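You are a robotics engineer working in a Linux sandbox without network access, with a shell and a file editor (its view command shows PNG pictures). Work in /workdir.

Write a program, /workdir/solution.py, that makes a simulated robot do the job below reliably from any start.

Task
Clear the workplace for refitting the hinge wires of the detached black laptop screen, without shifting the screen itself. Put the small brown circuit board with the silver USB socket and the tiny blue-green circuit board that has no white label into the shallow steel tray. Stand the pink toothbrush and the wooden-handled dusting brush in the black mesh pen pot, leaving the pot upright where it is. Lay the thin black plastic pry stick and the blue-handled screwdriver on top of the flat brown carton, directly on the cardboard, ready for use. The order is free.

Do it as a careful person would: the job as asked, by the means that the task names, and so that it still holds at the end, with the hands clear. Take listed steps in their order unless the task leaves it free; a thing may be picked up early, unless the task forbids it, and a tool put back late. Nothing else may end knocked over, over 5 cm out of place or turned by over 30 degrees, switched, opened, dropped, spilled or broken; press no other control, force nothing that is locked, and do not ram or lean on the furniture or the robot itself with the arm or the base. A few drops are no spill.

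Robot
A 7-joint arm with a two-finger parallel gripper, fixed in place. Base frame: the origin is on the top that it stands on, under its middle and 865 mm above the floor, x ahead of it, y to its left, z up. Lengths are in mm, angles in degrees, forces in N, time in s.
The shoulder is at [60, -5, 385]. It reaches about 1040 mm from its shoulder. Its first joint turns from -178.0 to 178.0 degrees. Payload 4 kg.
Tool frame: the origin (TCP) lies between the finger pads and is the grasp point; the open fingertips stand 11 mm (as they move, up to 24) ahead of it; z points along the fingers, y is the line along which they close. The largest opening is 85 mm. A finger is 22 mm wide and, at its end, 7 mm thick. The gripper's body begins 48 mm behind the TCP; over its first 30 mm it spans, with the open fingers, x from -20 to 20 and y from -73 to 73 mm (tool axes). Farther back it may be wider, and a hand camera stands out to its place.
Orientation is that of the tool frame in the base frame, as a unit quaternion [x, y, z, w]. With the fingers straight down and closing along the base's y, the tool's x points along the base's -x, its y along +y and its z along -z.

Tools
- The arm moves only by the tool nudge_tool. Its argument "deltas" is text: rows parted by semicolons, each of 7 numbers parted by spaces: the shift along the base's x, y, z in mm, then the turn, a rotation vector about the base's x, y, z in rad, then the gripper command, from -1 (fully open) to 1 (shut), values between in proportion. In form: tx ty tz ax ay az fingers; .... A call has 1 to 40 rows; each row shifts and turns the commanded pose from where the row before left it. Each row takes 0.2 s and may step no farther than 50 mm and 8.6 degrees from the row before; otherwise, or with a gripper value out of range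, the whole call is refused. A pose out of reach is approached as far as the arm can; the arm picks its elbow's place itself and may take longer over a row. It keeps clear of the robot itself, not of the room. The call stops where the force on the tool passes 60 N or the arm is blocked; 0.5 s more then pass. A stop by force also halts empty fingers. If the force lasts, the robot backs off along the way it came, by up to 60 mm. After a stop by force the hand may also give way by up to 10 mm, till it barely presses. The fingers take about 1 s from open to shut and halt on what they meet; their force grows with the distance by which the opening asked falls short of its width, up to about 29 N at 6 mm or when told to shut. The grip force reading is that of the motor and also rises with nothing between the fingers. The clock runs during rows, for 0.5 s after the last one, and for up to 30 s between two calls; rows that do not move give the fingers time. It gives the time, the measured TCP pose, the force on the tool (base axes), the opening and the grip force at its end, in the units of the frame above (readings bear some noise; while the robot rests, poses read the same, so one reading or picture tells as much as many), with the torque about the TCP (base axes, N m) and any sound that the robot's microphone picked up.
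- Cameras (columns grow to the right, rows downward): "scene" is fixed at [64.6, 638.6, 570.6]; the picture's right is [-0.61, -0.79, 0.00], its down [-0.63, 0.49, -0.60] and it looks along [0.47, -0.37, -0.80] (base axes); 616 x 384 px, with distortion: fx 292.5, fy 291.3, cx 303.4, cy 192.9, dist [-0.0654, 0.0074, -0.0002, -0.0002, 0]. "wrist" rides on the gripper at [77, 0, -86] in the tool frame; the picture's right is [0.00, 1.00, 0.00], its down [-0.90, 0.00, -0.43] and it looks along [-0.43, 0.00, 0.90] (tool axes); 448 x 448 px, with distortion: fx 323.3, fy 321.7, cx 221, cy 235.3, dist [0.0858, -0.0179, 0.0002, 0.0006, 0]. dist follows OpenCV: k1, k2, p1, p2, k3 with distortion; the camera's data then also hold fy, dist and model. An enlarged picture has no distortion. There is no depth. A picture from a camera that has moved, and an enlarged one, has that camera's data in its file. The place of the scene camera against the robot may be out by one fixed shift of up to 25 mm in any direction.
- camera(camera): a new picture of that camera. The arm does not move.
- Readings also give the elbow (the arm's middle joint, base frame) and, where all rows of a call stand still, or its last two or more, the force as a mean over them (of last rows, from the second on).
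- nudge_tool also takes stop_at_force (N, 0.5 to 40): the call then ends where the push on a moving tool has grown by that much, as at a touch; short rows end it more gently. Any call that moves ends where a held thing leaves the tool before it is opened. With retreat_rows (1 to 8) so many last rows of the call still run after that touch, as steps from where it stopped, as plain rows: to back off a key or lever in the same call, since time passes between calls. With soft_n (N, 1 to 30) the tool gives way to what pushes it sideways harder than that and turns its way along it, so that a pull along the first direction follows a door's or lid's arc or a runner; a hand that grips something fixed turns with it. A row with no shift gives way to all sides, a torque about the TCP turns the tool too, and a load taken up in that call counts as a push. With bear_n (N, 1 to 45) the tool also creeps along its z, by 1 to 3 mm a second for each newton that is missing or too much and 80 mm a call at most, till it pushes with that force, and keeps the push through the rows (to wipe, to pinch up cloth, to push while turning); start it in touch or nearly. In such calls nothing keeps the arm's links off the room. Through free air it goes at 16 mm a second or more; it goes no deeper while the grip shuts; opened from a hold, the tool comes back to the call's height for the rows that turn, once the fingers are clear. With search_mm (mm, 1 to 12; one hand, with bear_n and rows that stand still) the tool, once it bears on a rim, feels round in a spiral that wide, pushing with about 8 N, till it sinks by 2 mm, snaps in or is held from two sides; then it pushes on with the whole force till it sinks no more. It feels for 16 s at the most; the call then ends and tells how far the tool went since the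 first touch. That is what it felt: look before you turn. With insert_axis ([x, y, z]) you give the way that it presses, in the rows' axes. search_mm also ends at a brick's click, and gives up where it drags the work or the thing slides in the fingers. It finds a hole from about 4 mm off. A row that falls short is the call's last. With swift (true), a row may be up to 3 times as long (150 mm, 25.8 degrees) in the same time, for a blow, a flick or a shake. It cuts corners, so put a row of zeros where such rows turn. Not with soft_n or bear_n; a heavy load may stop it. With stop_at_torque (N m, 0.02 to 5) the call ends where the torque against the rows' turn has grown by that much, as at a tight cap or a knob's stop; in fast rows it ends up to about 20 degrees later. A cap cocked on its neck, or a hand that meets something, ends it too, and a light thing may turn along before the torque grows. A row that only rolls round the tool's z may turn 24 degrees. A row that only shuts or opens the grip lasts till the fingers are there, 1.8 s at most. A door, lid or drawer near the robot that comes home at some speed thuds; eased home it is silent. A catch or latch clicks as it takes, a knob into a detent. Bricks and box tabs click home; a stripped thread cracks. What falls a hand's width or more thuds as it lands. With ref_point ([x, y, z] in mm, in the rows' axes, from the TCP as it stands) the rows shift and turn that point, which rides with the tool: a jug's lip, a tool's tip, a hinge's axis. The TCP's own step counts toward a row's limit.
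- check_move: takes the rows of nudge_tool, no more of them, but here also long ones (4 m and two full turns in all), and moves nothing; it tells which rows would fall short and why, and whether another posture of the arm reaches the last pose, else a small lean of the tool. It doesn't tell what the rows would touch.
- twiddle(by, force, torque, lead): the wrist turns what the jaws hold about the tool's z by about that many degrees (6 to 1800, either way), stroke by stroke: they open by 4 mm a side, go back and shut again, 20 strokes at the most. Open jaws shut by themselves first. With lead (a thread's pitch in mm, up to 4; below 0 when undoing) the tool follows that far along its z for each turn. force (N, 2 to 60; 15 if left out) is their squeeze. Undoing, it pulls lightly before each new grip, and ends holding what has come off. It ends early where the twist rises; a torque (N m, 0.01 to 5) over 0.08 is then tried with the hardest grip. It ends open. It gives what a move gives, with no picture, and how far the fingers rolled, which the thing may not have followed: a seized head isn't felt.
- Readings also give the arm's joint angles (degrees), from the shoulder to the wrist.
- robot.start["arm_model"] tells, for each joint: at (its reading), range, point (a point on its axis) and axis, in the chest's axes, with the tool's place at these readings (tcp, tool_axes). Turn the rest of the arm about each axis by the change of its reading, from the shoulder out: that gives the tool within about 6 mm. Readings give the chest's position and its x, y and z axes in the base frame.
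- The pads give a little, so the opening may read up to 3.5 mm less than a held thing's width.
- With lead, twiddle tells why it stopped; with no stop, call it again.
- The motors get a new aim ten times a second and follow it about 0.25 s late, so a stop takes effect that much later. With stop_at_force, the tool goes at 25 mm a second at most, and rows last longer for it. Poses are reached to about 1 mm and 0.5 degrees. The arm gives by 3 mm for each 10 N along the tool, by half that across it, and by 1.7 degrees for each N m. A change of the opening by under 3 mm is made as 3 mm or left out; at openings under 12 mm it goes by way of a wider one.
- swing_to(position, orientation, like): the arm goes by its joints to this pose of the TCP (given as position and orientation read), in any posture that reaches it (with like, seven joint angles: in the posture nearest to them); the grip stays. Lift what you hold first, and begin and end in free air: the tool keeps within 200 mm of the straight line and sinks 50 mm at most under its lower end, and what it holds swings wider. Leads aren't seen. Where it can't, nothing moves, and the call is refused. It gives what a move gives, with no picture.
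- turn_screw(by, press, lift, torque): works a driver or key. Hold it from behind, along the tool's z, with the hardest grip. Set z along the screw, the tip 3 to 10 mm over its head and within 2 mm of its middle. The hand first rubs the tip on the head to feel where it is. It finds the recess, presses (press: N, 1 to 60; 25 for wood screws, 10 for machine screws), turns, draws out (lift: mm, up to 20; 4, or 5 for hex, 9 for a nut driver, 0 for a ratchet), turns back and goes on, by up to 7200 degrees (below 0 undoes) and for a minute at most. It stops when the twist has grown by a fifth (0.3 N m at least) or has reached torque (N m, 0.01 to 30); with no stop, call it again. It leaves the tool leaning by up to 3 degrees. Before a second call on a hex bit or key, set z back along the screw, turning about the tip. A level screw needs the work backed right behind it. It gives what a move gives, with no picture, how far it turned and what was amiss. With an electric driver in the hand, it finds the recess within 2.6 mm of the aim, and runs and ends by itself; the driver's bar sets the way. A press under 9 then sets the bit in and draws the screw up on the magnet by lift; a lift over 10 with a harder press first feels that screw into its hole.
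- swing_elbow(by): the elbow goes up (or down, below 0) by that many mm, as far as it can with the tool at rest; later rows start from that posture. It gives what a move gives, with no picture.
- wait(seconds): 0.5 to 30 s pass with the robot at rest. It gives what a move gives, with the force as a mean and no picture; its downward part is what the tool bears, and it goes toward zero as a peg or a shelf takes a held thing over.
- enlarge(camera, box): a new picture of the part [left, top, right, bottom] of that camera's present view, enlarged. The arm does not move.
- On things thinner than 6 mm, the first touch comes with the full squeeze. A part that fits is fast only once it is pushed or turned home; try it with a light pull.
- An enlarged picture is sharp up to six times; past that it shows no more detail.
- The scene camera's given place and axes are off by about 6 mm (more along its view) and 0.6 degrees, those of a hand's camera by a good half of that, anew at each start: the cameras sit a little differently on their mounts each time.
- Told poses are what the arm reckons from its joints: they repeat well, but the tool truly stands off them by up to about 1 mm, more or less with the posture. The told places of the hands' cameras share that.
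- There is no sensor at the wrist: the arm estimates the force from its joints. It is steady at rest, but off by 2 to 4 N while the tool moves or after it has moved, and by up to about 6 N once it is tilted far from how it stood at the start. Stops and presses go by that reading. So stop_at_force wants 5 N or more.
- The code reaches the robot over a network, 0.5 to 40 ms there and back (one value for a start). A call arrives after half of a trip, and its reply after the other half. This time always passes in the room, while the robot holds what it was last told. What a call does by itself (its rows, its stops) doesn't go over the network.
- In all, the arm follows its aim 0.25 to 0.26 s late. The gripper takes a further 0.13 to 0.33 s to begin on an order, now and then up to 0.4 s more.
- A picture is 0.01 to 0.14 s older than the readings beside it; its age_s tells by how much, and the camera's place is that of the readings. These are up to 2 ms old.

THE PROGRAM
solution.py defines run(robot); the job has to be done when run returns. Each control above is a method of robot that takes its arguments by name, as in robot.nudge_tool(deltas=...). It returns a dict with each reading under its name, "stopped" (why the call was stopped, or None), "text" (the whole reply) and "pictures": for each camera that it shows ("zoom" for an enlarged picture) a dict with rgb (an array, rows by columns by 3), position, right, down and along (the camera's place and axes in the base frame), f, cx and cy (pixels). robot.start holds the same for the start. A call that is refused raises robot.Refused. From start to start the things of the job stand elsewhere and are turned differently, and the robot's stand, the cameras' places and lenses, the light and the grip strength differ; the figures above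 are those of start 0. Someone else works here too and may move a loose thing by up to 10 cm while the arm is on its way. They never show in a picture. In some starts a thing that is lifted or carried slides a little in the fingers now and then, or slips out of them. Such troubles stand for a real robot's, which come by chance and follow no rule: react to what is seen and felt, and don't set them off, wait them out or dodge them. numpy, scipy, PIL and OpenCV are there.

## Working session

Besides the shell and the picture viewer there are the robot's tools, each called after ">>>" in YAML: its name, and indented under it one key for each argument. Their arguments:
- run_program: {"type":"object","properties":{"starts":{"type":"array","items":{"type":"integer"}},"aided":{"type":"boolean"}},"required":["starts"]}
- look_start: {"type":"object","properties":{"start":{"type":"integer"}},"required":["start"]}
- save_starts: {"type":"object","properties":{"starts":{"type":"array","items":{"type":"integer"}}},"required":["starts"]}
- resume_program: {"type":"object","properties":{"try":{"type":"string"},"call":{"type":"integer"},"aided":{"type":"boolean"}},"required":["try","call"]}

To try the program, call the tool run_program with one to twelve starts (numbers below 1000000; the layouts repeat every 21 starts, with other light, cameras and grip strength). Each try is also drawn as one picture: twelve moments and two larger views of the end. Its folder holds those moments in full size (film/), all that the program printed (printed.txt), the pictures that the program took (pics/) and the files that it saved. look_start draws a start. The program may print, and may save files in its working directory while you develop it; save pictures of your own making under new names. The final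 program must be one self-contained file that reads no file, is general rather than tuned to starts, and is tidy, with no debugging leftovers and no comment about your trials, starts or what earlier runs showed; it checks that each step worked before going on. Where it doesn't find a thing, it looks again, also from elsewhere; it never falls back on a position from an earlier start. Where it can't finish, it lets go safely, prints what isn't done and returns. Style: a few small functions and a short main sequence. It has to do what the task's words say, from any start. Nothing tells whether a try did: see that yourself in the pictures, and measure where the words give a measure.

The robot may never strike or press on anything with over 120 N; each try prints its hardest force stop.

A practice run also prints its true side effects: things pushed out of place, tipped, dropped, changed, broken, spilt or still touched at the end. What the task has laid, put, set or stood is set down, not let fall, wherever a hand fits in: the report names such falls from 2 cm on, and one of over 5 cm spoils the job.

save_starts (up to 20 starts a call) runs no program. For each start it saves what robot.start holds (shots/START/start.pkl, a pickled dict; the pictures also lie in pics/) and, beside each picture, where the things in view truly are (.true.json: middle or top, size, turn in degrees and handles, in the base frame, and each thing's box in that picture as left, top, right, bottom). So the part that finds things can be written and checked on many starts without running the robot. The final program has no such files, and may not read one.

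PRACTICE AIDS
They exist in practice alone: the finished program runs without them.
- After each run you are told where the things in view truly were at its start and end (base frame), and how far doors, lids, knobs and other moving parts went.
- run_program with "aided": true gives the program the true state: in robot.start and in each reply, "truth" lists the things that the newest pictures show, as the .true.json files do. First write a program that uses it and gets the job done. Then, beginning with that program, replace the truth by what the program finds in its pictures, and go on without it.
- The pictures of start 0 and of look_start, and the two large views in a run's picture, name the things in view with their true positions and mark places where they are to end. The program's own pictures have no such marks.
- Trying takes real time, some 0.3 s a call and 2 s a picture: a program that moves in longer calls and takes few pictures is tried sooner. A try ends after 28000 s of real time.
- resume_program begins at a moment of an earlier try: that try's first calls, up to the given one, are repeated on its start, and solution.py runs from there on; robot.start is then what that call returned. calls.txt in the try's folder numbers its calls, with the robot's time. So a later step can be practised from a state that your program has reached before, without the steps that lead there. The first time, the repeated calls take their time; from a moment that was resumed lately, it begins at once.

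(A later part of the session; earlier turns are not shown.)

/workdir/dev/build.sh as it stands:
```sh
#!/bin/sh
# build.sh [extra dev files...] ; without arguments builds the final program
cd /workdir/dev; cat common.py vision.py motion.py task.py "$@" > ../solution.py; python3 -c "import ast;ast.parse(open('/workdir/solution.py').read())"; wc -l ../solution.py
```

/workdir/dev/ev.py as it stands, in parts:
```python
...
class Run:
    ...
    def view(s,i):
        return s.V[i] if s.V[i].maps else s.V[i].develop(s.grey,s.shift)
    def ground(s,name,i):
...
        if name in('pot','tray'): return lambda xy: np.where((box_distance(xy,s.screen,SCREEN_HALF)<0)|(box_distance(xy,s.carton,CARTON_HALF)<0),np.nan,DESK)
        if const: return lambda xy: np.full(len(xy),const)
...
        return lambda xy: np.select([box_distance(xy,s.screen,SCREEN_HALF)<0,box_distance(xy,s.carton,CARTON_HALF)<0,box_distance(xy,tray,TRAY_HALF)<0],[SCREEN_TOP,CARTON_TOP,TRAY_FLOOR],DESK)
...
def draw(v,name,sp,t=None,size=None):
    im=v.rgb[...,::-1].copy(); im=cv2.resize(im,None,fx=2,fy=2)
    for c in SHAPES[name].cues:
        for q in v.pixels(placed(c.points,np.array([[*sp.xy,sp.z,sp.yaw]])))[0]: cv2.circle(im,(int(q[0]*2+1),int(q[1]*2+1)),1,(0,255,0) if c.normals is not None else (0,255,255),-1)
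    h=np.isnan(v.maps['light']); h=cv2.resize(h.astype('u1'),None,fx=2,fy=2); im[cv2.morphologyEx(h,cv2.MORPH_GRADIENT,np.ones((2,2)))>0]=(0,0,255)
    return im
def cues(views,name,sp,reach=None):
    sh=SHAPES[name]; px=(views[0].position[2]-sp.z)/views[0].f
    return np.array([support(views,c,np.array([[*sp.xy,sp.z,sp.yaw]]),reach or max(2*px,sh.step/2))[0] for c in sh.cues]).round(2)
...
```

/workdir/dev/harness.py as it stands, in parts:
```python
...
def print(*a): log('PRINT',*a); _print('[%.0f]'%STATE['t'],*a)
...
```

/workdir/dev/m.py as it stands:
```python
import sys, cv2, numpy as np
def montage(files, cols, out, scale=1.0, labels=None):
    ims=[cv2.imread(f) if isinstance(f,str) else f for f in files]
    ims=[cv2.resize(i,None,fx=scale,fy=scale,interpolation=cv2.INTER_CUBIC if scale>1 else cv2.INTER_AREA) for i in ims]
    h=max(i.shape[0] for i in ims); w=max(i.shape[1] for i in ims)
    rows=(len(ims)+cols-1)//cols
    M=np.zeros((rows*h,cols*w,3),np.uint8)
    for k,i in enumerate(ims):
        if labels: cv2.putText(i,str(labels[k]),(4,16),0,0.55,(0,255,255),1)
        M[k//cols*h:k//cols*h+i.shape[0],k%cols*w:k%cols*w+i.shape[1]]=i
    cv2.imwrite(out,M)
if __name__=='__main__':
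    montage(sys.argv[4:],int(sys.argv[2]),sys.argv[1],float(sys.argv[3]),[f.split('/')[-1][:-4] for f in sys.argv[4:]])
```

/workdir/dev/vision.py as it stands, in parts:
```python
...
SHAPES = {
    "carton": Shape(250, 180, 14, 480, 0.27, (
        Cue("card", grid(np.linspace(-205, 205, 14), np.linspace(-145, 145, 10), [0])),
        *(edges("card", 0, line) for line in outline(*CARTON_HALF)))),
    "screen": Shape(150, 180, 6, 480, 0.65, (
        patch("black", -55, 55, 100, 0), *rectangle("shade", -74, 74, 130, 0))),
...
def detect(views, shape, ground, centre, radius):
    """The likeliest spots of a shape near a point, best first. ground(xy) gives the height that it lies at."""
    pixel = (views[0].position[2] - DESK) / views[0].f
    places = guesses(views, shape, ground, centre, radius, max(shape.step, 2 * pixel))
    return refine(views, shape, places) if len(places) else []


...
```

```bash
cd /workdir && cat dev/ev.py dev/sum.py dev/show.py dev/fp.py dev/data.py; ls runs; dev/build.sh harness.py
```

```text
import sys,time,re; sys.path.insert(0,'/workdir/dev')
import data
from m import montage
exec(open('/workdir/dev/common.py').read()+open('/workdir/dev/vision.py').read())
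TN={'carton':'flat carton','screen':'screen panel','can':'foam can cap','pot':'pen pot','tray':'steel screw tray','USB board':'brown USB socket board','blue-green board':'small green circuit board','dusting brush':'dusting brush','toothbrush':'pink toothbrush','pry stick':'plastic pry stick','screwdriver':'small cross screwdriver'}
class Run:
    def __init__(s,d):
        s.name=d.split('start')[1]; s.P=P=data._load(d); T={}
        for p in P: T={**T,**p['T']}; p['A']=T
        s.V=[View(p,p['pose'],p['width']) for p in P]
        s.grey=np.median([log_colour(p['rgb'][:280]) for p in P if p['tag']=='survey'],axis=(0,1,2)).astype('f4')
        c=[v for v,p in zip(s.V,P) if p['tag'].startswith('calib')][-2:]; s.shift=camera_shift(*c[:2]) if c else None; s.shift=np.zeros(3) if s.shift is None else s.shift
        t=T['flat carton']; s.carton=Spot(np.array(t['centre'][:2]),t['yaw'],CARTON_TOP)
        s.screen=Spot(s.carton.xy+turned([144,-43],s.carton.yaw),s.carton.yaw,SCREEN_TOP)
    def view(s,i):
        return s.V[i] if s.V[i].maps else s.V[i].develop(s.grey,s.shift)
    def ground(s,name,i):
        const={'carton':CARTON_TOP,'screen':SCREEN_TOP,'can':CARTON_TOP}.get(name)
        if name in('pot','tray'): return lambda xy: np.where((box_distance(xy,s.screen,SCREEN_HALF)<0)|(box_distance(xy,s.carton,CARTON_HALF)<0),np.nan,DESK)
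        if const: return lambda xy: np.full(len(xy),const)
        t=s.P[-1]['A']['steel screw tray']; tray=Spot(np.array(t['centre'][:2]),t['yaw'],0)
        return lambda xy: np.select([box_distance(xy,s.screen,SCREEN_HALF)<0,box_distance(xy,s.carton,CARTON_HALF)<0,box_distance(xy,tray,TRAY_HALF)<0],[SCREEN_TOP,CARTON_TOP,TRAY_FLOOR],DESK)
    def truth(s,name,i):
        if name=='screen': return s.screen._replace(xy=s.carton.xy+turned([137,-43.5],s.carton.yaw))
        t=s.P[i]['A'].get(TN[name]) or s.P[-1]['A'][TN[name]]; return Spot(np.array(t['centre'][:2]),t['yaw'],t['centre'][2],t.get('tilt',0))
def err(name,sp,t):
    sym=SHAPES[name].symmetry; e=turned(sp.xy-t.xy,-t.yaw)
    return np.r_[e,(sp.yaw-t.yaw+sym/2)%sym-sym/2 if sym else 0]
def draw(v,name,sp,t=None,size=None):
    im=v.rgb[...,::-1].copy(); im=cv2.resize(im,None,fx=2,fy=2)
    for c in SHAPES[name].cues:
        for q in v.pixels(placed(c.points,np.array([[*sp.xy,sp.z,sp.yaw]])))[0]: cv2.circle(im,(int(q[0]*2+1),int(q[1]*2+1)),1,(0,255,0) if c.normals is not None else (0,255,255),-1)
    h=np.isnan(v.maps['light']); h=cv2.resize(h.astype('u1'),None,fx=2,fy=2); im[cv2.morphologyEx(h,cv2.MORPH_GRADIENT,np.ones((2,2)))>0]=(0,0,255)
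    return im
def cues(views,name,sp,reach=None):
    sh=SHAPES[name]; px=(views[0].position[2]-sp.z)/views[0].f
    return np.array([support(views,c,np.array([[*sp.xy,sp.z,sp.yaw]]),reach or max(2*px,sh.step/2))[0] for c in sh.cues]).round(2)
def close(names,pat='01[2-9]_start*',tags='look|hover|low',radius=110,verbose=False):
    from collections import defaultdict
    S=defaultdict(list); bad=[]; t0=time.time(); n=0
    for d in data.runs(pat):
        R=Run(d)
        for i,p in enumerate(R.P):
            tag,_,what=p['tag'].partition(':')
            for name in names:
                if what!=TN[name] or not re.fullmatch(tags,tag) or name=='carton': continue
                t=R.truth(name,i); v=R.view(i); n+=1
                L=detect([v],SHAPES[name],R.ground(name,i),t.xy,radius) if tag=='look' and not(name=='pot' and any(q['tag'].startswith('stood') for q in R.P[:i])) else [track(v,SHAPES[name],t._replace(xy=t.xy+[2,2],yaw=t.yaw+2,z=R.ground(name,i)(t.xy[None])[0]))]
                if not L: print('  NONE',R.name,i,name); continue
                e=err(name,L[0],t); rad=SHAPES[name].radius
                wrong=[s.score for s in L if np.abs(err(name,s,t)[:2]).max()>max(10,rad/4) or abs(err(name,s,t)[2])>25]
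                S[name,tag].append([*e,L[0].score,max(wrong,default=0),*cues([v],name,L[0])])
                if np.abs(e[:2]).max()>6 or abs(e[2])>5 or L[0].score<.55:
                    len(bad)<8 and print('  BAD',R.name,i,name,tag,e.round(1),round(L[0].score,2),cues([v],name,L[0])); bad.append(draw(v,name,L[0]))
                v.maps=None
    for k,v in S.items():
        v=np.array(v); g=v[np.abs(v[:,:2]).max(1)<10]
        if not len(g): continue
        print('%-16s %-8s n%3d err mean %s sd %s score min %.2f med %.2f wrong max %.2f'%(*k,len(v),g[:,:3].mean(0).round(1),g[:,:3].std(0).round(1),g[:,3].min(),np.median(g[:,3]),v[:,4].max()), 'cues', np.median(g[:,5:],0).round(2) if verbose else '')
    print('time/detect %.2f'%((time.time()-t0)/max(n,1)))
    if bad: montage(bad[:12],4,'/workdir/dev/o1.png',.5)
def survey(names,pat='01[2-9]_start*'):
    from collections import defaultdict
    S=defaultdict(list); bad=[]; T=defaultdict(float); runs=data.runs(pat)
    for d in runs:
        R=Run(d); I=[i for i,p in enumerate(R.P) if p["tag"]=="survey" and i<7]; V=[R.view(i) for i in I]
        for name in names:
            t0=time.time(); t=R.truth(name,I[-1]); g=R.ground(name,I[-1])
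            L=[(s,V) for s in (detect(V,SHAPES[name],g,R.carton.xy,200) if name=='screen' else detect(V,SHAPES[name],g,SHOULDER[:2],930))]
            T[name]+=time.time()-t0
            ok=[np.abs(err(name,s,t)[:2]).max()<15 for s,v in L]; far=[(s,v) for s,v in L if np.linalg.norm(s.xy-t.xy)>SHAPES[name].radius*.8]
            good=[x for x,o in zip(L,ok) if o]; e=err(name,good[0][0],t) if good else np.zeros(3)
            S[name].append([*e,good[0][0].score if good else 0,far[0][0].score if far else 0])
            if not ok[0] or far and far[0][0].score>L[0][0].score-.08:
                s,v=far[0] if ok[0] else L[0]
                len(bad)<10 and print('  BAD',R.name,name,'true %.2f'%S[name][-1][3],cues(good[0][1],name,good[0][0]) if good else '','false %.2f'%s.score,cues(v,name,s),turned(s.xy-R.carton.xy,-R.carton.yaw).round())
                bad.append(draw(min(v,key=lambda v:np.linalg.norm(v.position[:2]-s.xy)),name,s))
    for k,v in S.items():
        v=np.array(v); print('%-16s err mean %s sd %s true min %.2f med %.2f  false max %.2f med %.2f  time %.1f'%(k,v[:,:3].mean(0).round(1),v[:,:3].std(0).round(1),v[:,3].min(),np.median(v[:,3]),v[:,4].max(),np.median(v[:,4]),T[k]/len(runs)))
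    if bad: montage(bad[:12],4,'/workdir/dev/o2.png',.5)
if __name__=='__main__':
    np.set_printoptions(suppress=True,linewidth=200)
    names=[n for n in SHAPES if re.search(sys.argv[2],n)]
    close(names,*sys.argv[3:4],verbose='v' in sys.argv[1]) if 'c' in sys.argv[1] else survey(names,*sys.argv[3:4])
# one-screen summary of dev runs: python3 dev/sum.py GLOB
import sys,glob,re
for d in sorted(glob.glob('/workdir/runs/'+sys.argv[1])):
    L=open(d+'/log.txt').read().splitlines(); print('==',d.split('/')[-1],L[-1][:8]); low=[]
    for i,l in enumerate(L):
        if l.startswith(('PRINT','!')) and 'All done' not in l and not l.startswith(('! pick','! lay')): print('  ',i,l[:150])
        elif re.match(r'(still_there|is_done).* False',l): print('  ',i,l[:100],'|',L[i-1][:60])
        elif 'MOVED' in l and not re.search(r'MOVED (pink|dusting).*tilt [5-8]\d',l): print('  ',i,l.split()[0],l[l.index('MOVED'):][:170])
        elif l.startswith('survey') and i>12: print('  ',i,'resurvey')
        elif l.startswith('search') and ' n1 ' in l and not L[i+1].startswith('find'): print('  ',i,'miss',l[:110])
        elif l.startswith('find') and 'err' in l:
            e=[float(x) for x in re.findall(r'-?\d+\.\d*',l[l.index('err'):])]
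            if max(abs(e[0])/2,abs(e[1]))>4 or abs(e[2])>4: print('  ',i,l)
import sys,pickle,cv2,numpy as np
sys.path.insert(0,'/workdir/dev')
from m import montage
P=pickle.load(open(sys.argv[1]+'/pics.pkl','rb'))
pat=sys.argv[2] if len(sys.argv)>2 else ''
import re
sel=[(i,p) for i,p in enumerate(P) if re.search(pat,p['tag'])]
ims=[cv2.imdecode(p['rgb'],1)[...,::-1].copy() for i,p in sel]
montage(ims,int(sys.argv[3]) if len(sys.argv)>3 else 5,'dev/o1.png',float(sys.argv[4]) if len(sys.argv)>4 else 0.7,['%d %s'%(i,p['tag'][:26]) for i,p in sel])
print(len(P),len(sel))
# false-positive level of each shape in close looks
import sys; sys.path.insert(0,'/workdir/dev')
from ev import *
np.set_printoptions(suppress=True,linewidth=200)
names=[n for n in TN if re.search(sys.argv[1],n)]; S={n:[] for n in names}
for d in data.runs(sys.argv[2]):
    R=Run(d); seen=set()
    for i,p in enumerate(R.P):
        if not p['tag'].startswith('look') or p['tag'] in seen: continue
        seen.add(p['tag']); v=R.view(i); c=(v.position+v.axes[2]*(v.position[2]+100)/-v.axes[2][2])[:2]
        for n in names:
            t=R.truth(n,i); L=[s for s in detect([v],SHAPES[n],R.ground(n,i),c,130) if np.linalg.norm(s.xy-t.xy)>max(25,SHAPES[n].radius)]
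            if L: S[n].append((L[0].score,R.name,i,cues([v],n,L[0]),draw(v,n,L[0])));  S[n]=sorted(S[n],key=lambda x:-x[0])[:3]
        v.maps=None
for n in names: print(n,[round(float(x[0]),2) for x in S[n]],S[n][0][1:4])
montage([S[n][0][4] for n in names],4,sys.argv[3],.45)
import glob,pickle,cv2,numpy as np
def load(d):
    P=pickle.load(open(d+'/pics.pkl','rb'))
    for i,p in enumerate(P):
        p['rgb']=cv2.imdecode(p['rgb'],1); p['i']=i
        for k in ('position','right','down','along'): p[k]=np.array(p[k],float)
        p['T']={t['name']:t for t in (p['truth'] or [])}
    return P
def runs(pat='01[2-9]_start*'): return sorted(d[:-9] for d in glob.glob('/workdir/runs/%s/pics.pkl'%pat))
def proj(p,X):
    d=np.asarray(X,float)-p['position']; z=d@p['along']
    return np.stack([p['cx']+p['f']*(d@p['right'])/z,p['cy']+p['f']*(d@p['down'])/z],-1)
def rect(p,c,yaw,z,hx,hy,res):
    u,v=np.meshgrid(np.arange(-hx,hx,res)+res/2,-(np.arange(-hy,hy,res)+res/2)); a=np.radians(yaw)
    X=np.stack([c[0]+u*np.cos(a)-v*np.sin(a),c[1]+u*np.sin(a)+v*np.cos(a),np.full_like(u,z)],-1)
    m=proj(p,X).astype('f4'); return cv2.remap(p['rgb'],m[...,0],m[...,1],cv2.INTER_CUBIC)
from scipy.spatial.transform import Rotation
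def rotation(pose): return Rotation.from_euler("ZYX",np.asarray(pose)[...,3:]*[1,-1,1]+[0,0,180],degrees=True)
def calib(a,b,TIP=(9.3,0,23.1)):
    tip=b['pose'][:3]+rotation(b['pose']).apply(TIP); q=proj(b,tip)
    A,B=[np.log(cv2.GaussianBlur(p['rgb'].astype('f4'),(0,0),1)+10) for p in (a,b)]
    D=A-B; D=np.minimum(np.abs(D-np.median(D[:200],axis=(0,1))).sum(2),0.8)
    T=np.zeros((21,49),'f4'); T[11:,9:40]=1; T[10,9:40]=.5
    S=cv2.matchTemplate(D[200:330,150:300],T,cv2.TM_CCOEFF_NORMED); _,s,_,(c,r)=cv2.minMaxLoc(S)
    o=np.array([150+c+24,200+r+10])
    return (q-o)/b['f']*((tip-b['position'])@b['along']),s
_load=load
def load(d):
    P=_load(d); c=[p for p in P if p['tag'].startswith('calib')]
    if c:
        off,s=calib(*c[:2]); P[0]['cal']=(off,s)
        for p in P: p['raw']=p['position']; p['position']=p['position']+off[0]*p['right']+off[1]*p['down']
    return P
003_start7
004_start7
005_start7
006_start7
007_start7
008_start2
009_start3
010_start2
010_start7
011_start7
012_start0
012_start2
013_start2
014_start22
014_start24
014_start25
014_start26
014_start27
014_start28
014_start29
014_start30
014_start31
014_start32
015_start22
015_start24
015_start25
016_start29
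017_start33
017_start34
018_start27
018_start3
018_start35
018_start36
018_start37
018_start38
018_start39
018_start40
018_start41
018_start7
920 ../solution.py
```

>>> run_program:
  starts: [36,7,39,41]
  aided: true

```text
start 36: the program ran to its end; ended at 291 s after 201 calls; force stops 0; side effects: none; picture: runs/019_start36/film.png
truly, at the start (base frame, mm): brown USB socket board middle [746.0, -137.0, -61.0], turned -105.0 degrees; screw tray top [643.0, 346.0, -121.0], turned 161.0 degrees; small green circuit board middle [718.0, 115.0, -69.0], turned 118.0 degrees; steel screw tray middle [643.0, 346.0, -118.0], turned 161.0 degrees; pink toothbrush middle [603.0, -5.0, -63.0], turned 44.0 degrees; pen pot middle [855.0, 413.0, -75.0], turned -45.0 degrees; dusting brush middle [593.0, -81.0, -64.0], turned 37.0 degrees; plastic pry stick middle [800.0, 210.0, -123.0], turned 28.0 degrees; flat carton middle [677.0, -42.0, -98.0], turned -45.0 degrees; small cross screwdriver middle [582.0, 296.0, -119.0], turned 130.0 degrees; foam can cap middle [483.0, 49.0, 157.0], turned 39.0 degrees; foam cleaner can middle [483.0, 49.0, 40.0], turned 39.0 degrees
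truly, at the end (base frame, mm): brown USB socket board middle [623.0, 357.0, -118.0], turned 69.0 degrees; screw tray top [645.0, 346.0, -121.0], turned 160.0 degrees; small green circuit board middle [658.0, 341.0, -119.0], turned 71.0 degrees; steel screw tray middle [645.0, 346.0, -118.0], turned 160.0 degrees; pink toothbrush middle [861.0, 441.0, -35.0], turned 24.0 degrees; pen pot middle [855.0, 413.0, -75.0], turned -45.0 degrees; dusting brush middle [875.0, 422.0, -36.0], turned 25.0 degrees; plastic pry stick middle [703.0, 83.0, -68.0], turned -45.0 degrees; flat carton middle [677.0, -42.0, -98.0], turned -45.0 degrees; wireless card middle [728.0, 417.0, -124.0], turned -39.0 degrees; spare memory module middle [771.0, 389.0, -124.0], turned -45.0 degrees; small star screwdriver middle [774.0, 255.0, -119.0], turned 43.0 degrees; steel bracket middle [542.0, 108.0, -69.0], turned 20.0 degrees; spare solid state drive middle [813.0, 361.0, -124.0], turned -42.0 degrees; straight tweezers middle [832.0, 161.0, -124.0], turned 41.0 degrees; straight tweezers leg middle [829.0, 158.0, -121.0], turned to -0.0 degrees (shut 0.0, open 3.0)
truly, parts that move: curved tweezers leg turns from 0 (shut) to 3 (open) degrees: -0 at the start, -0 to -0 on the way, -0 at the end; straight tweezers leg turns from 0 (shut) to 3 (open) degrees: -0 at the start, -0 to -0 on the way, -0 at the end
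[290] All done.

start 7: the program ran to its end; ended at 372 s after 253 calls; force stops 0; side effects: none; picture: runs/019_start7/film.png
truly, at the start (base frame, mm): brown USB socket board middle [558.0, -270.0, -61.0], turned 140.0 degrees; screw tray top [531.0, 340.0, -121.0], turned -8.0 degrees; small green circuit board middle [686.0, 5.0, -69.0], turned -41.0 degrees; steel screw tray middle [531.0, 340.0, -118.0], turned -8.0 degrees; pink toothbrush middle [497.0, -40.0, -63.0], turned 44.0 degrees; pen pot middle [749.0, 377.0, -75.0], turned -45.0 degrees; dusting brush middle [487.0, -117.0, -64.0], turned 37.0 degrees; plastic pry stick middle [710.0, 174.0, -123.0], turned 46.0 degrees; flat carton middle [571.0, -78.0, -98.0], turned -45.0 degrees; small cross screwdriver middle [684.0, 196.0, -119.0], turned 49.0 degrees; foam can cap middle [377.0, 13.0, 157.0], turned 39.0 degrees; near hinge arm middle [620.0, -368.0, -61.0], turned to 0.0 degrees (shut 0.0, open 120.0); screen panel middle [641.0, -210.0, -66.0], turned -45.0 degrees; foam cleaner can middle [377.0, 13.0, 40.0], turned 39.0 degrees; detached screen housing middle [642.0, -210.0, -66.0], turned -45.0 degrees; short curled black aerial wire middle [664.0, -325.0, -62.0]
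truly, at the end (base frame, mm): brown USB socket board middle [509.0, 341.0, -118.0], turned 172.0 degrees; screw tray top [531.0, 340.0, -121.0], turned -8.0 degrees; small green circuit board middle [549.0, 338.0, -119.0], turned 82.0 degrees; steel screw tray middle [531.0, 340.0, -118.0], turned -8.0 degrees; pink toothbrush middle [754.0, 405.0, -36.0], turned 30.0 degrees; pen pot middle [749.0, 378.0, -75.0], turned -45.0 degrees; dusting brush middle [769.0, 387.0, -36.0], turned 29.0 degrees; plastic pry stick middle [525.0, 50.0, -68.0], turned 15.0 degrees; flat carton middle [571.0, -78.0, -98.0], turned -45.0 degrees; small cross screwdriver middle [485.0, -79.0, -65.0], turned -46.0 degrees; wireless card middle [622.0, 382.0, -124.0], turned -39.0 degrees; spare memory module middle [665.0, 354.0, -124.0], turned -45.0 degrees; small star screwdriver middle [668.0, 219.0, -119.0], turned 43.0 degrees; spare solid state drive middle [707.0, 325.0, -124.0], turned -42.0 degrees; straight tweezers middle [726.0, 126.0, -124.0], turned 41.0 degrees; straight tweezers leg middle [723.0, 123.0, -121.0], turned to -0.0 degrees (shut 0.0, open 3.0)
truly, parts that move: near hinge arm turns from 0 (shut) to 120 (open) degrees: 0 at the start, 0 to 0 on the way, 0 at the end; curved tweezers leg turns from 0 (shut) to 3 (open) degrees: -0 at the start, -0 to -0 on the way, -0 at the end; straight tweezers leg turns from 0 (shut) to 3 (open) degrees: -0 at the start, -0 to -0 on the way, -0 at the end; far hinge arm turns from 0 (shut) to 120 (open) degrees: 0 at the start, 0 to 0 on the way, 0 at the end; near hinge inner screw turns from 0 (shut) to 720 (open) degrees: 0 at the start, 0 to 0 on the way, 0 at the end; near hinge outer screw turns from 0 (shut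) to 720 (open) degrees: 0 at the start, 0 to 0 on the way, 0 at the end
[372] All done.

start 39: the program ran to its end; ended at 583 s after 394 calls; force stops 0; side effects: none; picture: runs/019_start39/film.png
truly, at the start (base frame, mm): brown USB socket board middle [773.0, -158.0, -61.0], turned 149.0 degrees; screw tray top [546.0, 363.0, -121.0], turned 72.0 degrees; small green circuit board middle [569.0, 93.0, -69.0], turned 72.0 degrees; steel screw tray middle [546.0, 363.0, -118.0], turned 72.0 degrees; pink toothbrush middle [532.0, -5.0, -63.0], turned 44.0 degrees; pen pot middle [785.0, 413.0, -75.0], turned -45.0 degrees; dusting brush middle [522.0, -81.0, -64.0], turned 37.0 degrees; plastic pry stick middle [745.0, 210.0, -123.0], turned 46.0 degrees; flat carton middle [606.0, -42.0, -98.0], turned -45.0 degrees; small cross screwdriver middle [720.0, 231.0, -119.0], turned 49.0 degrees; foam can cap middle [412.0, 49.0, 157.0], turned 39.0 degrees; near hinge arm middle [656.0, -332.0, -61.0], turned to 0.0 degrees (shut 0.0, open 120.0); short curled black aerial wire middle [700.0, -290.0, -62.0]; screen panel middle [677.0, -174.0, -66.0], turned -45.0 degrees; detached screen housing middle [677.0, -175.0, -66.0], turned -45.0 degrees; long black aerial wire middle [681.0, -342.0, -75.0]
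truly, at the end (base frame, mm): brown USB socket board middle [537.0, 347.0, -118.0], turned -107.0 degrees; screw tray top [544.0, 364.0, -121.0], turned 74.0 degrees; small green circuit board middle [547.0, 385.0, -120.0], turned -17.0 degrees; steel screw tray middle [544.0, 364.0, -118.0], turned 74.0 degrees; pink toothbrush middle [787.0, 441.0, -36.0], turned 26.0 degrees; pen pot middle [785.0, 413.0, -75.0], turned -45.0 degrees; dusting brush middle [804.0, 424.0, -36.0], turned 32.0 degrees; plastic pry stick middle [745.0, 210.0, -123.0], turned 46.0 degrees; flat carton middle [606.0, -42.0, -98.0], turned -45.0 degrees; wireless card middle [657.0, 417.0, -124.0], turned -39.0 degrees; small star screwdriver middle [703.0, 256.0, -119.0], turned 43.0 degrees; spare memory module middle [700.0, 389.0, -124.0], turned -45.0 degrees; spare solid state drive middle [742.0, 361.0, -124.0], turned -42.0 degrees; foam cleaner can middle [412.0, 49.0, 40.0], turned 39.0 degrees; straight tweezers middle [762.0, 161.0, -124.0], turned 41.0 degrees; straight tweezers leg middle [758.0, 158.0, -121.0], turned to -0.0 degrees (shut 0.0, open 3.0)
truly, parts that move: near hinge arm turns from 0 (shut) to 120 (open) degrees: 0 at the start, 0 to 0 on the way, 0 at the end; curved tweezers leg turns from 0 (shut) to 3 (open) degrees: -0 at the start, -0 to -0 on the way, -0 at the end; straight tweezers leg turns from 0 (shut) to 3 (open) degrees: -0 at the start, -0 to -0 on the way, -0 at the end; far hinge arm turns from 0 (shut) to 120 (open) degrees: 0 at the start, 0 to 0 on the way, 0 at the end; far hinge inner screw turns from 0 (shut) to 720 (open) degrees: 0 at the start, 0 to 0 on the way, 0 at the end; far hinge outer screw turns from 0 (shut) to 720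 (open) degrees: 0 at the start, 0 to 0 on the way, 0 at the end
[111] blue-green board: the blue-green board slipped out
[131] blue-green board: the fingers missed the blue-green board
[388] pry stick: the fingers missed the pry stick
[434] pry stick: no pose is within reach and clear
[444] pry stick: no pose is within reach and clear
[458] pry stick: no pose is within reach and clear
[522] pry stick: no pose is within reach and clear
[533] pry stick: no pose is within reach and clear
[544] pry stick: no pose is within reach and clear
[558] pry stick: no pose is within reach and clear
[582] Not done: the pry stick is not in its place

start 41: the program ran to its end; ended at 371 s after 256 calls; force stops 0; side effects: none; picture: runs/019_start41/film.png
truly, at the start (base frame, mm): brown USB socket board middle [646.0, -177.0, -61.0], turned -137.0 degrees; screw tray top [500.0, 285.0, -121.0], turned -109.0 degrees; small green circuit board middle [475.0, 47.0, -69.0], turned 75.0 degrees; steel screw tray middle [500.0, 285.0, -118.0], turned -109.0 degrees; pink toothbrush middle [403.0, -95.0, -63.0], turned -135.0 degrees; pen pot middle [714.0, 342.0, -75.0], turned -45.0 degrees; dusting brush middle [451.0, -152.0, -64.0], turned 37.0 degrees; plastic pry stick middle [674.0, 139.0, -123.0], turned 46.0 degrees; flat carton middle [535.0, -113.0, -98.0], turned -45.0 degrees; small cross screwdriver middle [649.0, 160.0, -119.0], turned 49.0 degrees; foam can cap middle [341.0, -22.0, 157.0], turned 39.0 degrees; screen panel middle [606.0, -245.0, -66.0], turned -45.0 degrees; detached screen housing middle [606.0, -246.0, -66.0], turned -45.0 degrees; near hinge arm middle [585.0, -403.0, -61.0], turned to 0.0 degrees (shut 0.0, open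 120.0); short curled black aerial wire middle [629.0, -361.0, -62.0]; long black aerial wire middle [611.0, -413.0, -75.0]
truly, at the end (base frame, mm): brown USB socket board middle [495.0, 261.0, -118.0], turned -109.0 degrees; screw tray top [501.0, 285.0, -121.0], turned -109.0 degrees; small green circuit board middle [505.0, 298.0, -119.0], turned 161.0 degrees; steel screw tray middle [501.0, 285.0, -118.0], turned -109.0 degrees; pink toothbrush middle [719.0, 370.0, -35.0], turned 30.0 degrees; pen pot middle [714.0, 342.0, -75.0], turned -45.0 degrees; dusting brush middle [734.0, 352.0, -36.0], turned 28.0 degrees; plastic pry stick middle [479.0, 0.0, -68.0], turned 15.0 degrees; flat carton middle [535.0, -113.0, -98.0], turned -45.0 degrees; small cross screwdriver middle [460.0, -102.0, -65.0], turned -45.0 degrees; wireless card middle [587.0, 346.0, -124.0], turned -39.0 degrees; small star screwdriver middle [633.0, 184.0, -119.0], turned 43.0 degrees; spare memory module middle [629.0, 318.0, -124.0], turned -45.0 degrees; steel bracket middle [400.0, 37.0, -69.0], turned 20.0 degrees; spare solid state drive middle [672.0, 290.0, -124.0], turned -42.0 degrees; straight tweezers leg middle [688.0, 87.0, -121.0], turned to -0.0 degrees (shut 0.0, open 3.0)
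truly, parts that move: near hinge arm turns from 0 (shut) to 120 (open) degrees: 0 at the start, 0 to 0 on the way, 0 at the end; curved tweezers leg turns from 0 (shut) to 3 (open) degrees: -0 at the start, -0 to -0 on the way, -0 at the end; far hinge arm turns from 0 (shut) to 120 (open) degrees: 0 at the start, 0 to 0 on the way, 0 at the end; straight tweezers leg turns from 0 (shut) to 3 (open) degrees: -0 at the start, -0 to -0 on the way, -0 at the end; far hinge inner screw turns from 0 (shut) to 720 (open) degrees: 0 at the start, 0 to 0 on the way, 0 at the end; far hinge outer screw turns from 0 (shut) to 720 (open) degrees: 0 at the start, 0 to 0 on the way, 0 at the end
[371] All done.
```

```bash
cd /workdir && python3 dev/sum.py '019_start*'; grep -n "pry" runs/019_start39/log.txt | head -50
```

```text
== 019_start36 cpu 33.0
== 019_start39 cpu 63.9
   14 resurvey
   27 find can 0.68 err [-0.4  5.1] 0.0
   98 PRINT blue-green board: the blue-green board slipped out
   99 112.3 MOVED small green circuit board [478.0, 357.0, -120.0]->[475.0, 366.0, -124.0] yaw -160.0->159.0 tilt 175
   124 PRINT blue-green board: the fingers missed the blue-green board
   131 find tray 0.75 err [3.3 4.5] -0.2
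   161 miss search  tray n1 pic29 0.49@[562, 374] 0.49@[562, 374] 0.48@[539, 362]
   171 resurvey
   232 resurvey
   274 miss search  pry stick n1 pic61 0.82@[919, 21] 0.77@[804, 28] 0.77@[831, 3]
   276 miss search  pry stick n1 pic62 0.65@[816, -607] 0.62@[707, -670] 0.62@[823, -599]
   278 miss search  pry stick n1 pic63 0.66@[120, 244] 0.64@[142, 221] 0.61@[104, 257]
   281 miss search  pry stick n1 pic64 0.73@[911, 475] 0.67@[867, 486] 0.66@[810, 436]
   292 resurvey
   297 find pry stick 0.85 err [ -91.1 -166.5] 87.9
   314 PRINT pry stick: the fingers missed the pry stick
   323 miss search  pry stick n1 pic76 0.79@[916, 22] 0.74@[814, -23] 0.74@[800, 128]
   333 resurvey
   336 miss search  pry stick n1 pic84 0.77@[917, 21] 0.75@[824, 5] 0.73@[829, 0]
   339 find pry stick 0.87 err [ 227.7 -128.2] 84.7
   340 ! plan_grip pry stick Trouble('no pose is within reach and clear')
   342 PRINT pry stick: no pose is within reach and clear
   350 find pry stick 0.88 err [ 228.9 -132.1] 86.3
   351 ! plan_grip pry stick Trouble('no pose is within reach and clear')
   353 PRINT pry stick: no pose is within reach and clear
   360 find pry stick 0.91 err [ 228.8 -127. ] 85.6
   361 is_done pry stick False | find pry stick 0.91 err [ 228.8 -127. ] 85.6
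   365 find pry stick 0.90 err [ 229.6 -127.2] 84.6
   366 ! plan_grip pry stick Trouble('no pose is within reach and clear')
   368 PRINT pry stick: no pose is within reach and clear
   375 find pry stick 0.93 err [ 229.  -127.4] 85.3
   376 is_done pry stick False | find pry stick 0.93 err [ 229.  -127.4] 85.3
   419 find pry stick 0.93 err [ 228.7 -126.5] 85.4
   420 is_done pry stick False | find pry stick 0.93 err [ 228.7 -126.5] 85.4
   446 find pry stick 0.93 err [ 229.  -128.5] 85.7
   447 ! plan_grip pry stick Trouble('no pose is within reach and clear')
   449 PRINT pry stick: no pose is within reach and clear
   457 find pry stick 0.91 err [ 228.9 -125.5] 85.0
   458 ! plan_grip pry stick Trouble('no pose is within reach and clear')
   460 PRINT pry stick: no pose is within reach and clear
   468 find pry stick 0.92 err [ 228.5 -127.7] 85.7
   469 ! plan_grip pry stick Trouble('no pose is within reach and clear')
   471 PRINT pry stick: no pose is within reach and clear
   478 find pry stick 0.92 err [ 228.8 -127.4] 85.3
   479 is_done pry stick False | find pry stick 0.92 err [ 228.8 -127.4] 85.3
   483 find pry stick 0.92 err [ 228.8 -129.6] 85.7
   484 ! plan_grip pry stick Trouble('no pose is within reach and clear')
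   486 PRINT pry stick: no pose is within reach and clear
   493 find pry stick 0.93 err [ 228.9 -128.2] 85.7
   494 is_done pry stick False | find pry stick 0.93 err [ 228.9 -128.2] 85.7
   502 find pry stick 0.91 err [ 229.1 -129. ] 85.3
   503 is_done pry stick False | find pry stick 0.91 err [ 229.1 -129. ] 85.3
   526 PRINT Not done: the pry stick is not in its place
== 019_start41 cpu 48.4
   15 resurvey
   34 resurvey
   36 ! find can Trouble('the can was not found')
   83 miss search  tray n1 pic23 0.64@[500, 282] 0.45@[489, 301] 0.44@[520, 291]
   95 resurvey
   299 miss search  tray n1 pic67 0.65@[501, 282] 0.45@[490, 302] 0.40@[516, 293]
   310 resurvey
== 019_start7 cpu 37.4
   14 resurvey
   39 miss search  USB board n1 pic12 0.67@[695, 733] 0.65@[687, 744] 0.65@[697, 729]
   41 miss search  USB board n1 pic13 0.66@[683, 742] 0.66@[699, 731] 0.65@[699, 725]
   43 miss search  USB board n1 pic14 0.67@[443, -82] 0.67@[443, -82] 0.66@[376, -2]
   45 miss search  USB board n1 pic15 0.68@[503, -47] 0.67@[444, -94] 0.67@[503, -48]
   53 resurvey
   97 miss search  blue-green board n1 pic29 0.49@[695, 303] 0.49@[695, 303] 0.49@[695, 303]
   139 miss search  dusting brush n1 pic37 0.43@[537, -68] 0.30@[677, -114] 0.29@[661, -16]
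   153 resurvey
273:search  pry stick n7 pic60 0.61@[826, 4] 0.60@[819, 11] 0.58@[712, -540]
275:search  pry stick n1 pic61 0.82@[919, 21] 0.77@[804, 28] 0.77@[831, 3]
277:search  pry stick n1 pic62 0.65@[816, -607] 0.62@[707, -670] 0.62@[823, -599]
279:search  pry stick n1 pic63 0.66@[120, 244] 0.64@[142, 221] 0.61@[104, 257]
282:search  pry stick n1 pic64 0.73@[911, 475] 0.67@[867, 486] 0.66@[810, 436]
294:search  pry stick n7 pic71 0.55@[797, 36] 0.54@[799, 34] 0.52@[828, 7]
297:search  pry stick n1 pic72 0.85@[801, 29] 0.83@[796, 35] 0.77@[914, 19]
298:find pry stick 0.85 err [ -91.1 -166.5] 87.9
299:plan_grip pry stick (36.0, 0.0, 180.0, 20.0, 0.0, 6.0, 9.0, 36.0, -16.0)
303:still_there pry stick True err [ -91.3 -172. ] -89.2
306:still_there pry stick True err [ -90.5 -171.1] -88.9
314:! pick pry stick Trouble('the fingers missed the pry stick')
315:PRINT pry stick: the fingers missed the pry stick
324:search  pry stick n1 pic76 0.79@[916, 22] 0.74@[814, -23] 0.74@[800, 128]
335:search  pry stick n7 pic83 0.66@[803, 30] 0.64@[973, 235] 0.63@[973, 235]
337:search  pry stick n1 pic84 0.77@[917, 21] 0.75@[824, 5] 0.73@[829, 0]
339:search  pry stick n1 pic85 0.87@[995, 285] 0.86@[979, 230] 0.83@[1007, 204]
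340:find pry stick 0.87 err [ 227.7 -128.2] 84.7
341:! plan_grip pry stick Trouble('no pose is within reach and clear')
342:! pick pry stick Trouble('no pose is within reach and clear')
343:PRINT pry stick: no pose is within reach and clear
350:search  pry stick n1 pic87 0.88@[999, 283] 0.86@[1005, 208] 0.82@[980, 232]
351:find pry stick 0.88 err [ 228.9 -132.1] 86.3
352:! plan_grip pry stick Trouble('no pose is within reach and clear')
353:! pick pry stick Trouble('no pose is within reach and clear')
354:PRINT pry stick: no pose is within reach and clear
360:search  pry stick n1 pic88 0.91@[995, 286] 0.85@[1006, 208] 0.84@[980, 232]
361:find pry stick 0.91 err [ 228.8 -127. ] 85.6
362:is_done pry stick False
365:search  pry stick n1 pic90 0.90@[996, 287] 0.82@[978, 234] 0.81@[980, 232]
366:find pry stick 0.90 err [ 229.6 -127.2] 84.6
367:! plan_grip pry stick Trouble('no pose is within reach and clear')
368:! pick pry stick Trouble('no pose is within reach and clear')
369:PRINT pry stick: no pose is within reach and clear
375:search  pry stick n1 pic91 0.93@[996, 286] 0.83@[1005, 209] 0.81@[979, 232]
376:find pry stick 0.93 err [ 229.  -127.4] 85.3
377:is_done pry stick False
378:see_to pry stick 
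419:search  pry stick n1 pic98 0.93@[995, 287] 0.79@[979, 232] 0.79@[1006, 207]
420:find pry stick 0.93 err [ 228.7 -126.5] 85.4
421:is_done pry stick False
446:search  pry stick n1 pic108 0.93@[996, 285] 0.81@[979, 232] 0.81@[1007, 207]
447:find pry stick 0.93 err [ 229.  -128.5] 85.7
448:! plan_grip pry stick Trouble('no pose is within reach and clear')
449:! pick pry stick Trouble('no pose is within reach and clear')
450:PRINT pry stick: no pose is within reach and clear
457:search  pry stick n1 pic110 0.91@[994, 288] 0.81@[980, 232] 0.78@[1007, 208]
458:find pry stick 0.91 err [ 228.9 -125.5] 85.0
459:! plan_grip pry stick Trouble('no pose is within reach and clear')
460:! pick pry stick Trouble('no pose is within reach and clear')
```

```bash
cd /workdir && head -40 runs/019_start39/log.txt | cut -c1-170; python3 dev/show.py runs/019_start39 'survey' 7 0.5
```

```text
    0.0 [489, -271, 245, -180, 0, 0] w 85.3 0.1 q [-20, 36, 21, 88, -14, 58, -136]  
    0.9 [489, -272, 300, -180, 0, 0] w 85.3 0.0 q [-19, 32, 22, 84, -13, 66, -137]  
    1.7 [489, -272, 300, -180, 0, 0] w 85.3 0.0 q [-19, 33, 22, 84, -13, 66, -137]  
    2.5 [489, -272, 300, -180, 0, 0] w 85.3 0.1 q [-19, 33, 22, 84, -13, 66, -137]  
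    7.9 [528, -309, 419, -33, 26, 0] w 85.3 0.1 q [-41, 18, -10, 89, 5, 48, -3]  
    10.0 [601, -139, 419, -14, 25, 0] w 85.3 0.0 q [-28, 18, -18, 88, 8, 49, -6]  
    12.0 [614, 43, 420, 5, 26, 0] w 85.3 0.0 q [-13, 18, -24, 89, 12, 49, -9]  
    12.9 [614, 43, 420, 5, 26, 0] w 85.3 0.1 q [-13, 18, -24, 89, 12, 49, -9]  
    14.9 [571, 222, 418, 24, 25, 0] w 85.3 0.1 q [1, 20, -31, 89, 16, 49, -12]  
    16.4 [570, 222, 419, 24, 26, 0] w 85.3 0.0 q [15, 17, -11, 89, 5, 48, -4]  
    18.4 [467, 375, 419, 44, 25, 0] w 85.3 0.1 q [29, 18, -18, 90, 8, 48, -6]  
    20.4 [321, 487, 420, 62, 26, 0] w 85.3 0.2 q [43, 18, -25, 90, 12, 48, -10]  
    21.3 [322, 487, 420, 62, 26, 0] w 85.3 0.0 q [43, 18, -25, 90, 12, 48, -10]  
    23.2 [147, 546, 419, 81, 25, 0] w 85.3 0.2 q [58, 19, -32, 89, 16, 49, -13]  
survey  
search  carton n7 pic6 0.42@[606, -37] 0.32@[488, 82] 0.26@[560, 11]
    27.3 [147, 546, 419, 81, 26, 0] w 85.3 0.1 q [80, 16, -1, 90, 1, 48, 0]  
    31.9 [658, 78, 298, 8, 25, 0] w 85.3 0.0 q [22, 30, 22, 94, -23, 34, 20]  
    34.1 [658, 78, 298, 8, 25, 0] w 0.0 22.2 q [22, 30, 22, 94, -23, 33, 20]  
calibrate  [1.6 0.8 0. ]
search  carton n7 pic8 0.44@[606, -38] 0.32@[487, 82] 0.26@[487, -4]
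search  screen n7 pic8 0.72@[673, -167] 0.62@[659, -152] 0.48@[668, -86]
search  can n7 pic8 0.51@[369, 46] 0.51@[369, 46] 0.51@[369, 46]
    39.3 [658, 78, 298, 8, 25, 0] w 84.3 0.1 q [22, 30, 22, 94, -23, 34, 20]  
    40.1 [658, 78, 298, 8, 25, 0] w 84.3 0.1 q [22, 30, 22, 94, -23, 34, 20]  
    42.7 [371, 46, 319, 9, 21, 0] w 84.3 0.0 q [37, -7, 26, 135, 7, 31, -7]  
search  can n1 pic9 0.68@[408, 53] 0.68@[408, 53] 0.68@[408, 53]
find can 0.68 err [-0.4  5.1] 0.0
search  pot n7 pic9 0.57@[776, 415] 0.57@[776, 415] 0.57@[776, 415]
    44.5 [371, 46, 319, 9, 21, 0] w 84.3 0.0 q [37, -7, 26, 135, 7, 31, -7]  
    48.4 [748, 399, 144, 30, 25, 0] w 84.3 0.1 q [35, 65, 13, 51, -17, 40, 9]  
search  pot n1 pic10 0.77@[782, 417] 0.77@[782, 417] 0.77@[782, 417]
find pot 0.77 err [-4.4  0.7] 0.0
search  tray n7 pic10 0.75@[537, 367] 0.75@[537, 367] 0.74@[539, 368]
    58.0 [512, 346, 24, 38, 26, 0] w 84.3 0.0 q [34, 58, -5, 108, -16, -12, 19]  
search  tray n1 pic11 0.76@[543, 368] 0.49@[547, 365] 0.44@[565, 371]
find tray 0.76 err [3.5 3.8] -0.6
search  USB board n7 pic11 0.78@[772, -155] 0.78@[772, -155] 0.72@[658, 738]
    63.7 [740, -149, 24, -12, 26, 0] w 84.3 0.0 q [-12, 65, 2, 80, -11, 10, 11]  
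search  USB board n1 pic12 0.82@[771, -157] 0.82@[771, -157] 0.82@[771, -157]
127 35
```

View /workdir/dev/o1.png

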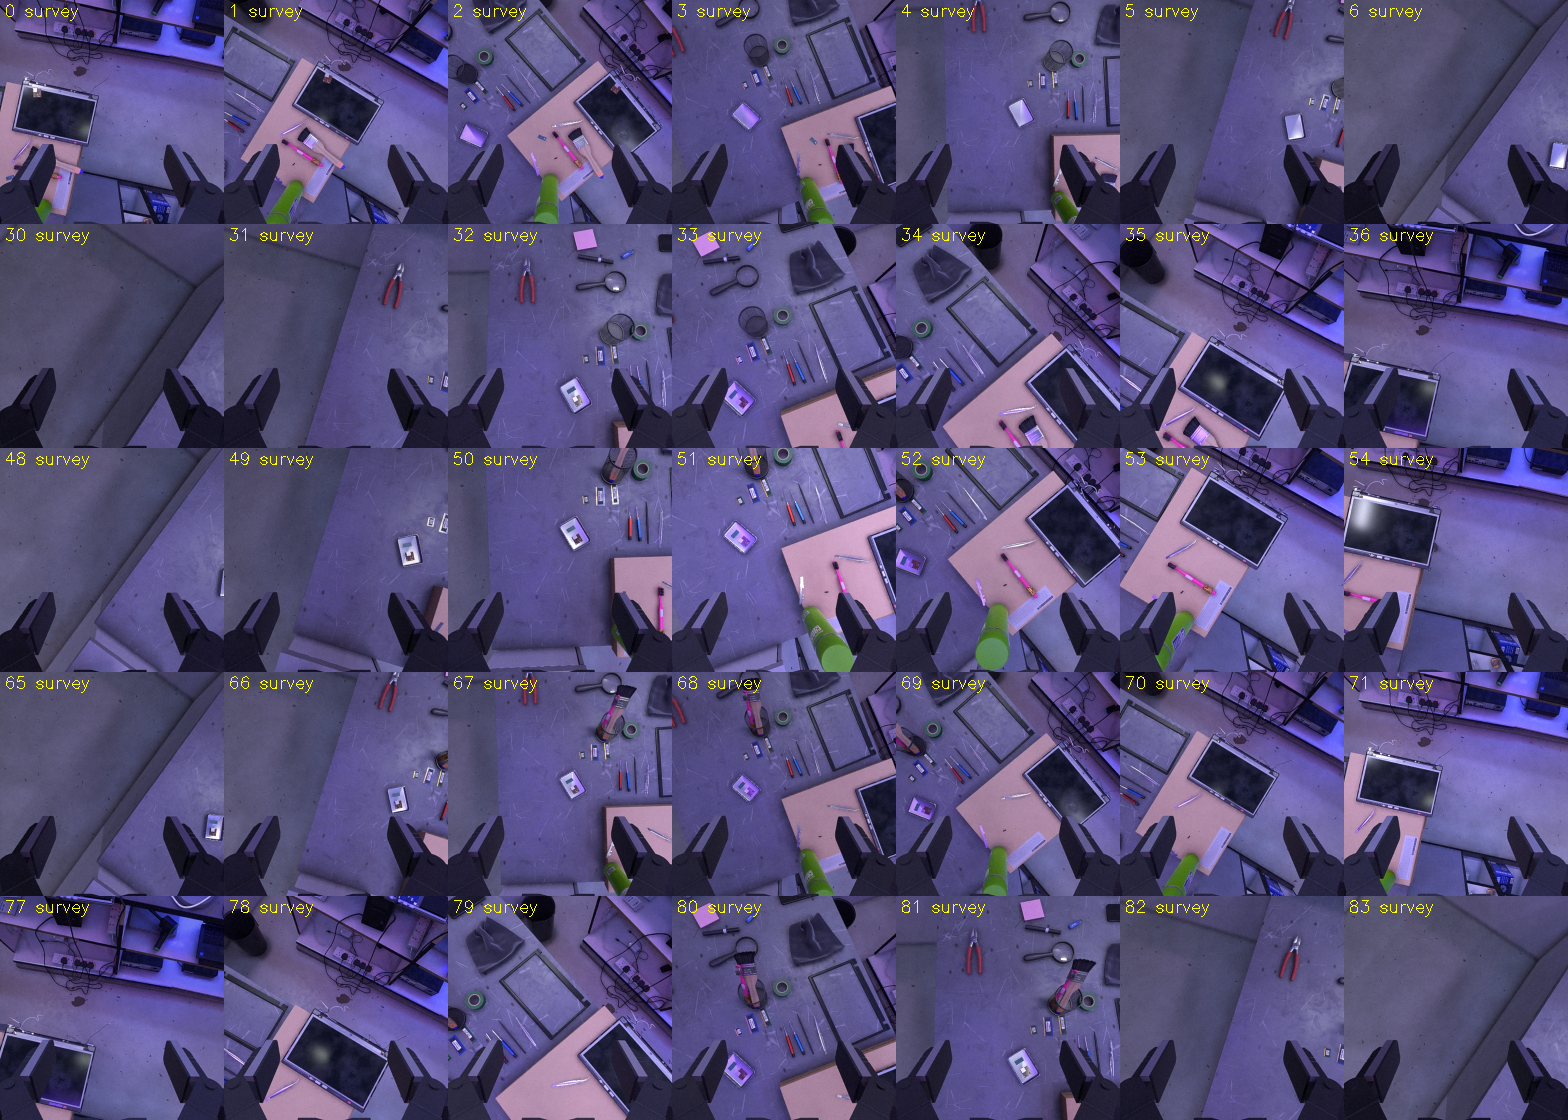

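```bash
cd /workdir && cat > dev/pp.py <<'E'
# pp.py RUN name i,j,k : draws the best match of a shape in the given close pictures
import sys; sys.path.insert(0,'/workdir/dev')
from ev import *
np.set_printoptions(suppress=True,linewidth=200)
R=Run('/workdir/runs/'+sys.argv[1]); name=sys.argv[2]; ims=[]
for i in map(int,sys.argv[3].split(',')):
    v=R.view(i); c=(v.position+v.axes[2]*(v.position[2]+100)/-v.axes[2][2])[:2]
    L=detect([v],SHAPES[name],R.ground(name,i),c,130)
    print(i,[(round(float(s.score),2),s.xy.round().tolist()) for s in L[:3]],cues([v],name,L[0]) if L else '')
    ims+=[cv2.resize(v.rgb[...,::-1],None,fx=2,fy=2)]+([draw(v,name,L[0])] if L else [])
montage(ims,4,'/workdir/dev/o1.png',float(sys.argv[4]) if len(sys.argv)>4 else .45)
E
python3 dev/pp.py 019_start39 'pry stick' 61,72,88,98; python3 -c "import cv2;print(cv2.__version__,hasattr(cv2,'SIFT_create'))"
```

```text
61 [(0.81, [919.0, 21.0]), (0.79, [770.0, -66.0]), (0.78, [950.0, 55.0])] [1.   0.8  0.91 0.71 1.   0.63 0.99 1.   0.97]
72 [(0.85, [802.0, 29.0]), (0.83, [796.0, 35.0]), (0.77, [914.0, 19.0])] [1.   0.75 0.74 0.91 1.   0.9  1.   0.93 0.87]
88 [(0.93, [996.0, 286.0]), (0.84, [1006.0, 208.0]), (0.82, [980.0, 232.0])] [0.97 0.94 0.9  0.9  1.   0.9  0.92 0.92 1.  ]
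98 [(0.93, [994.0, 287.0]), (0.82, [979.0, 232.0]), (0.81, [976.0, 235.0])] [0.98 0.92 0.9  0.9  1.   0.91 0.93 0.91 1.  ]
4.12.0 True
```

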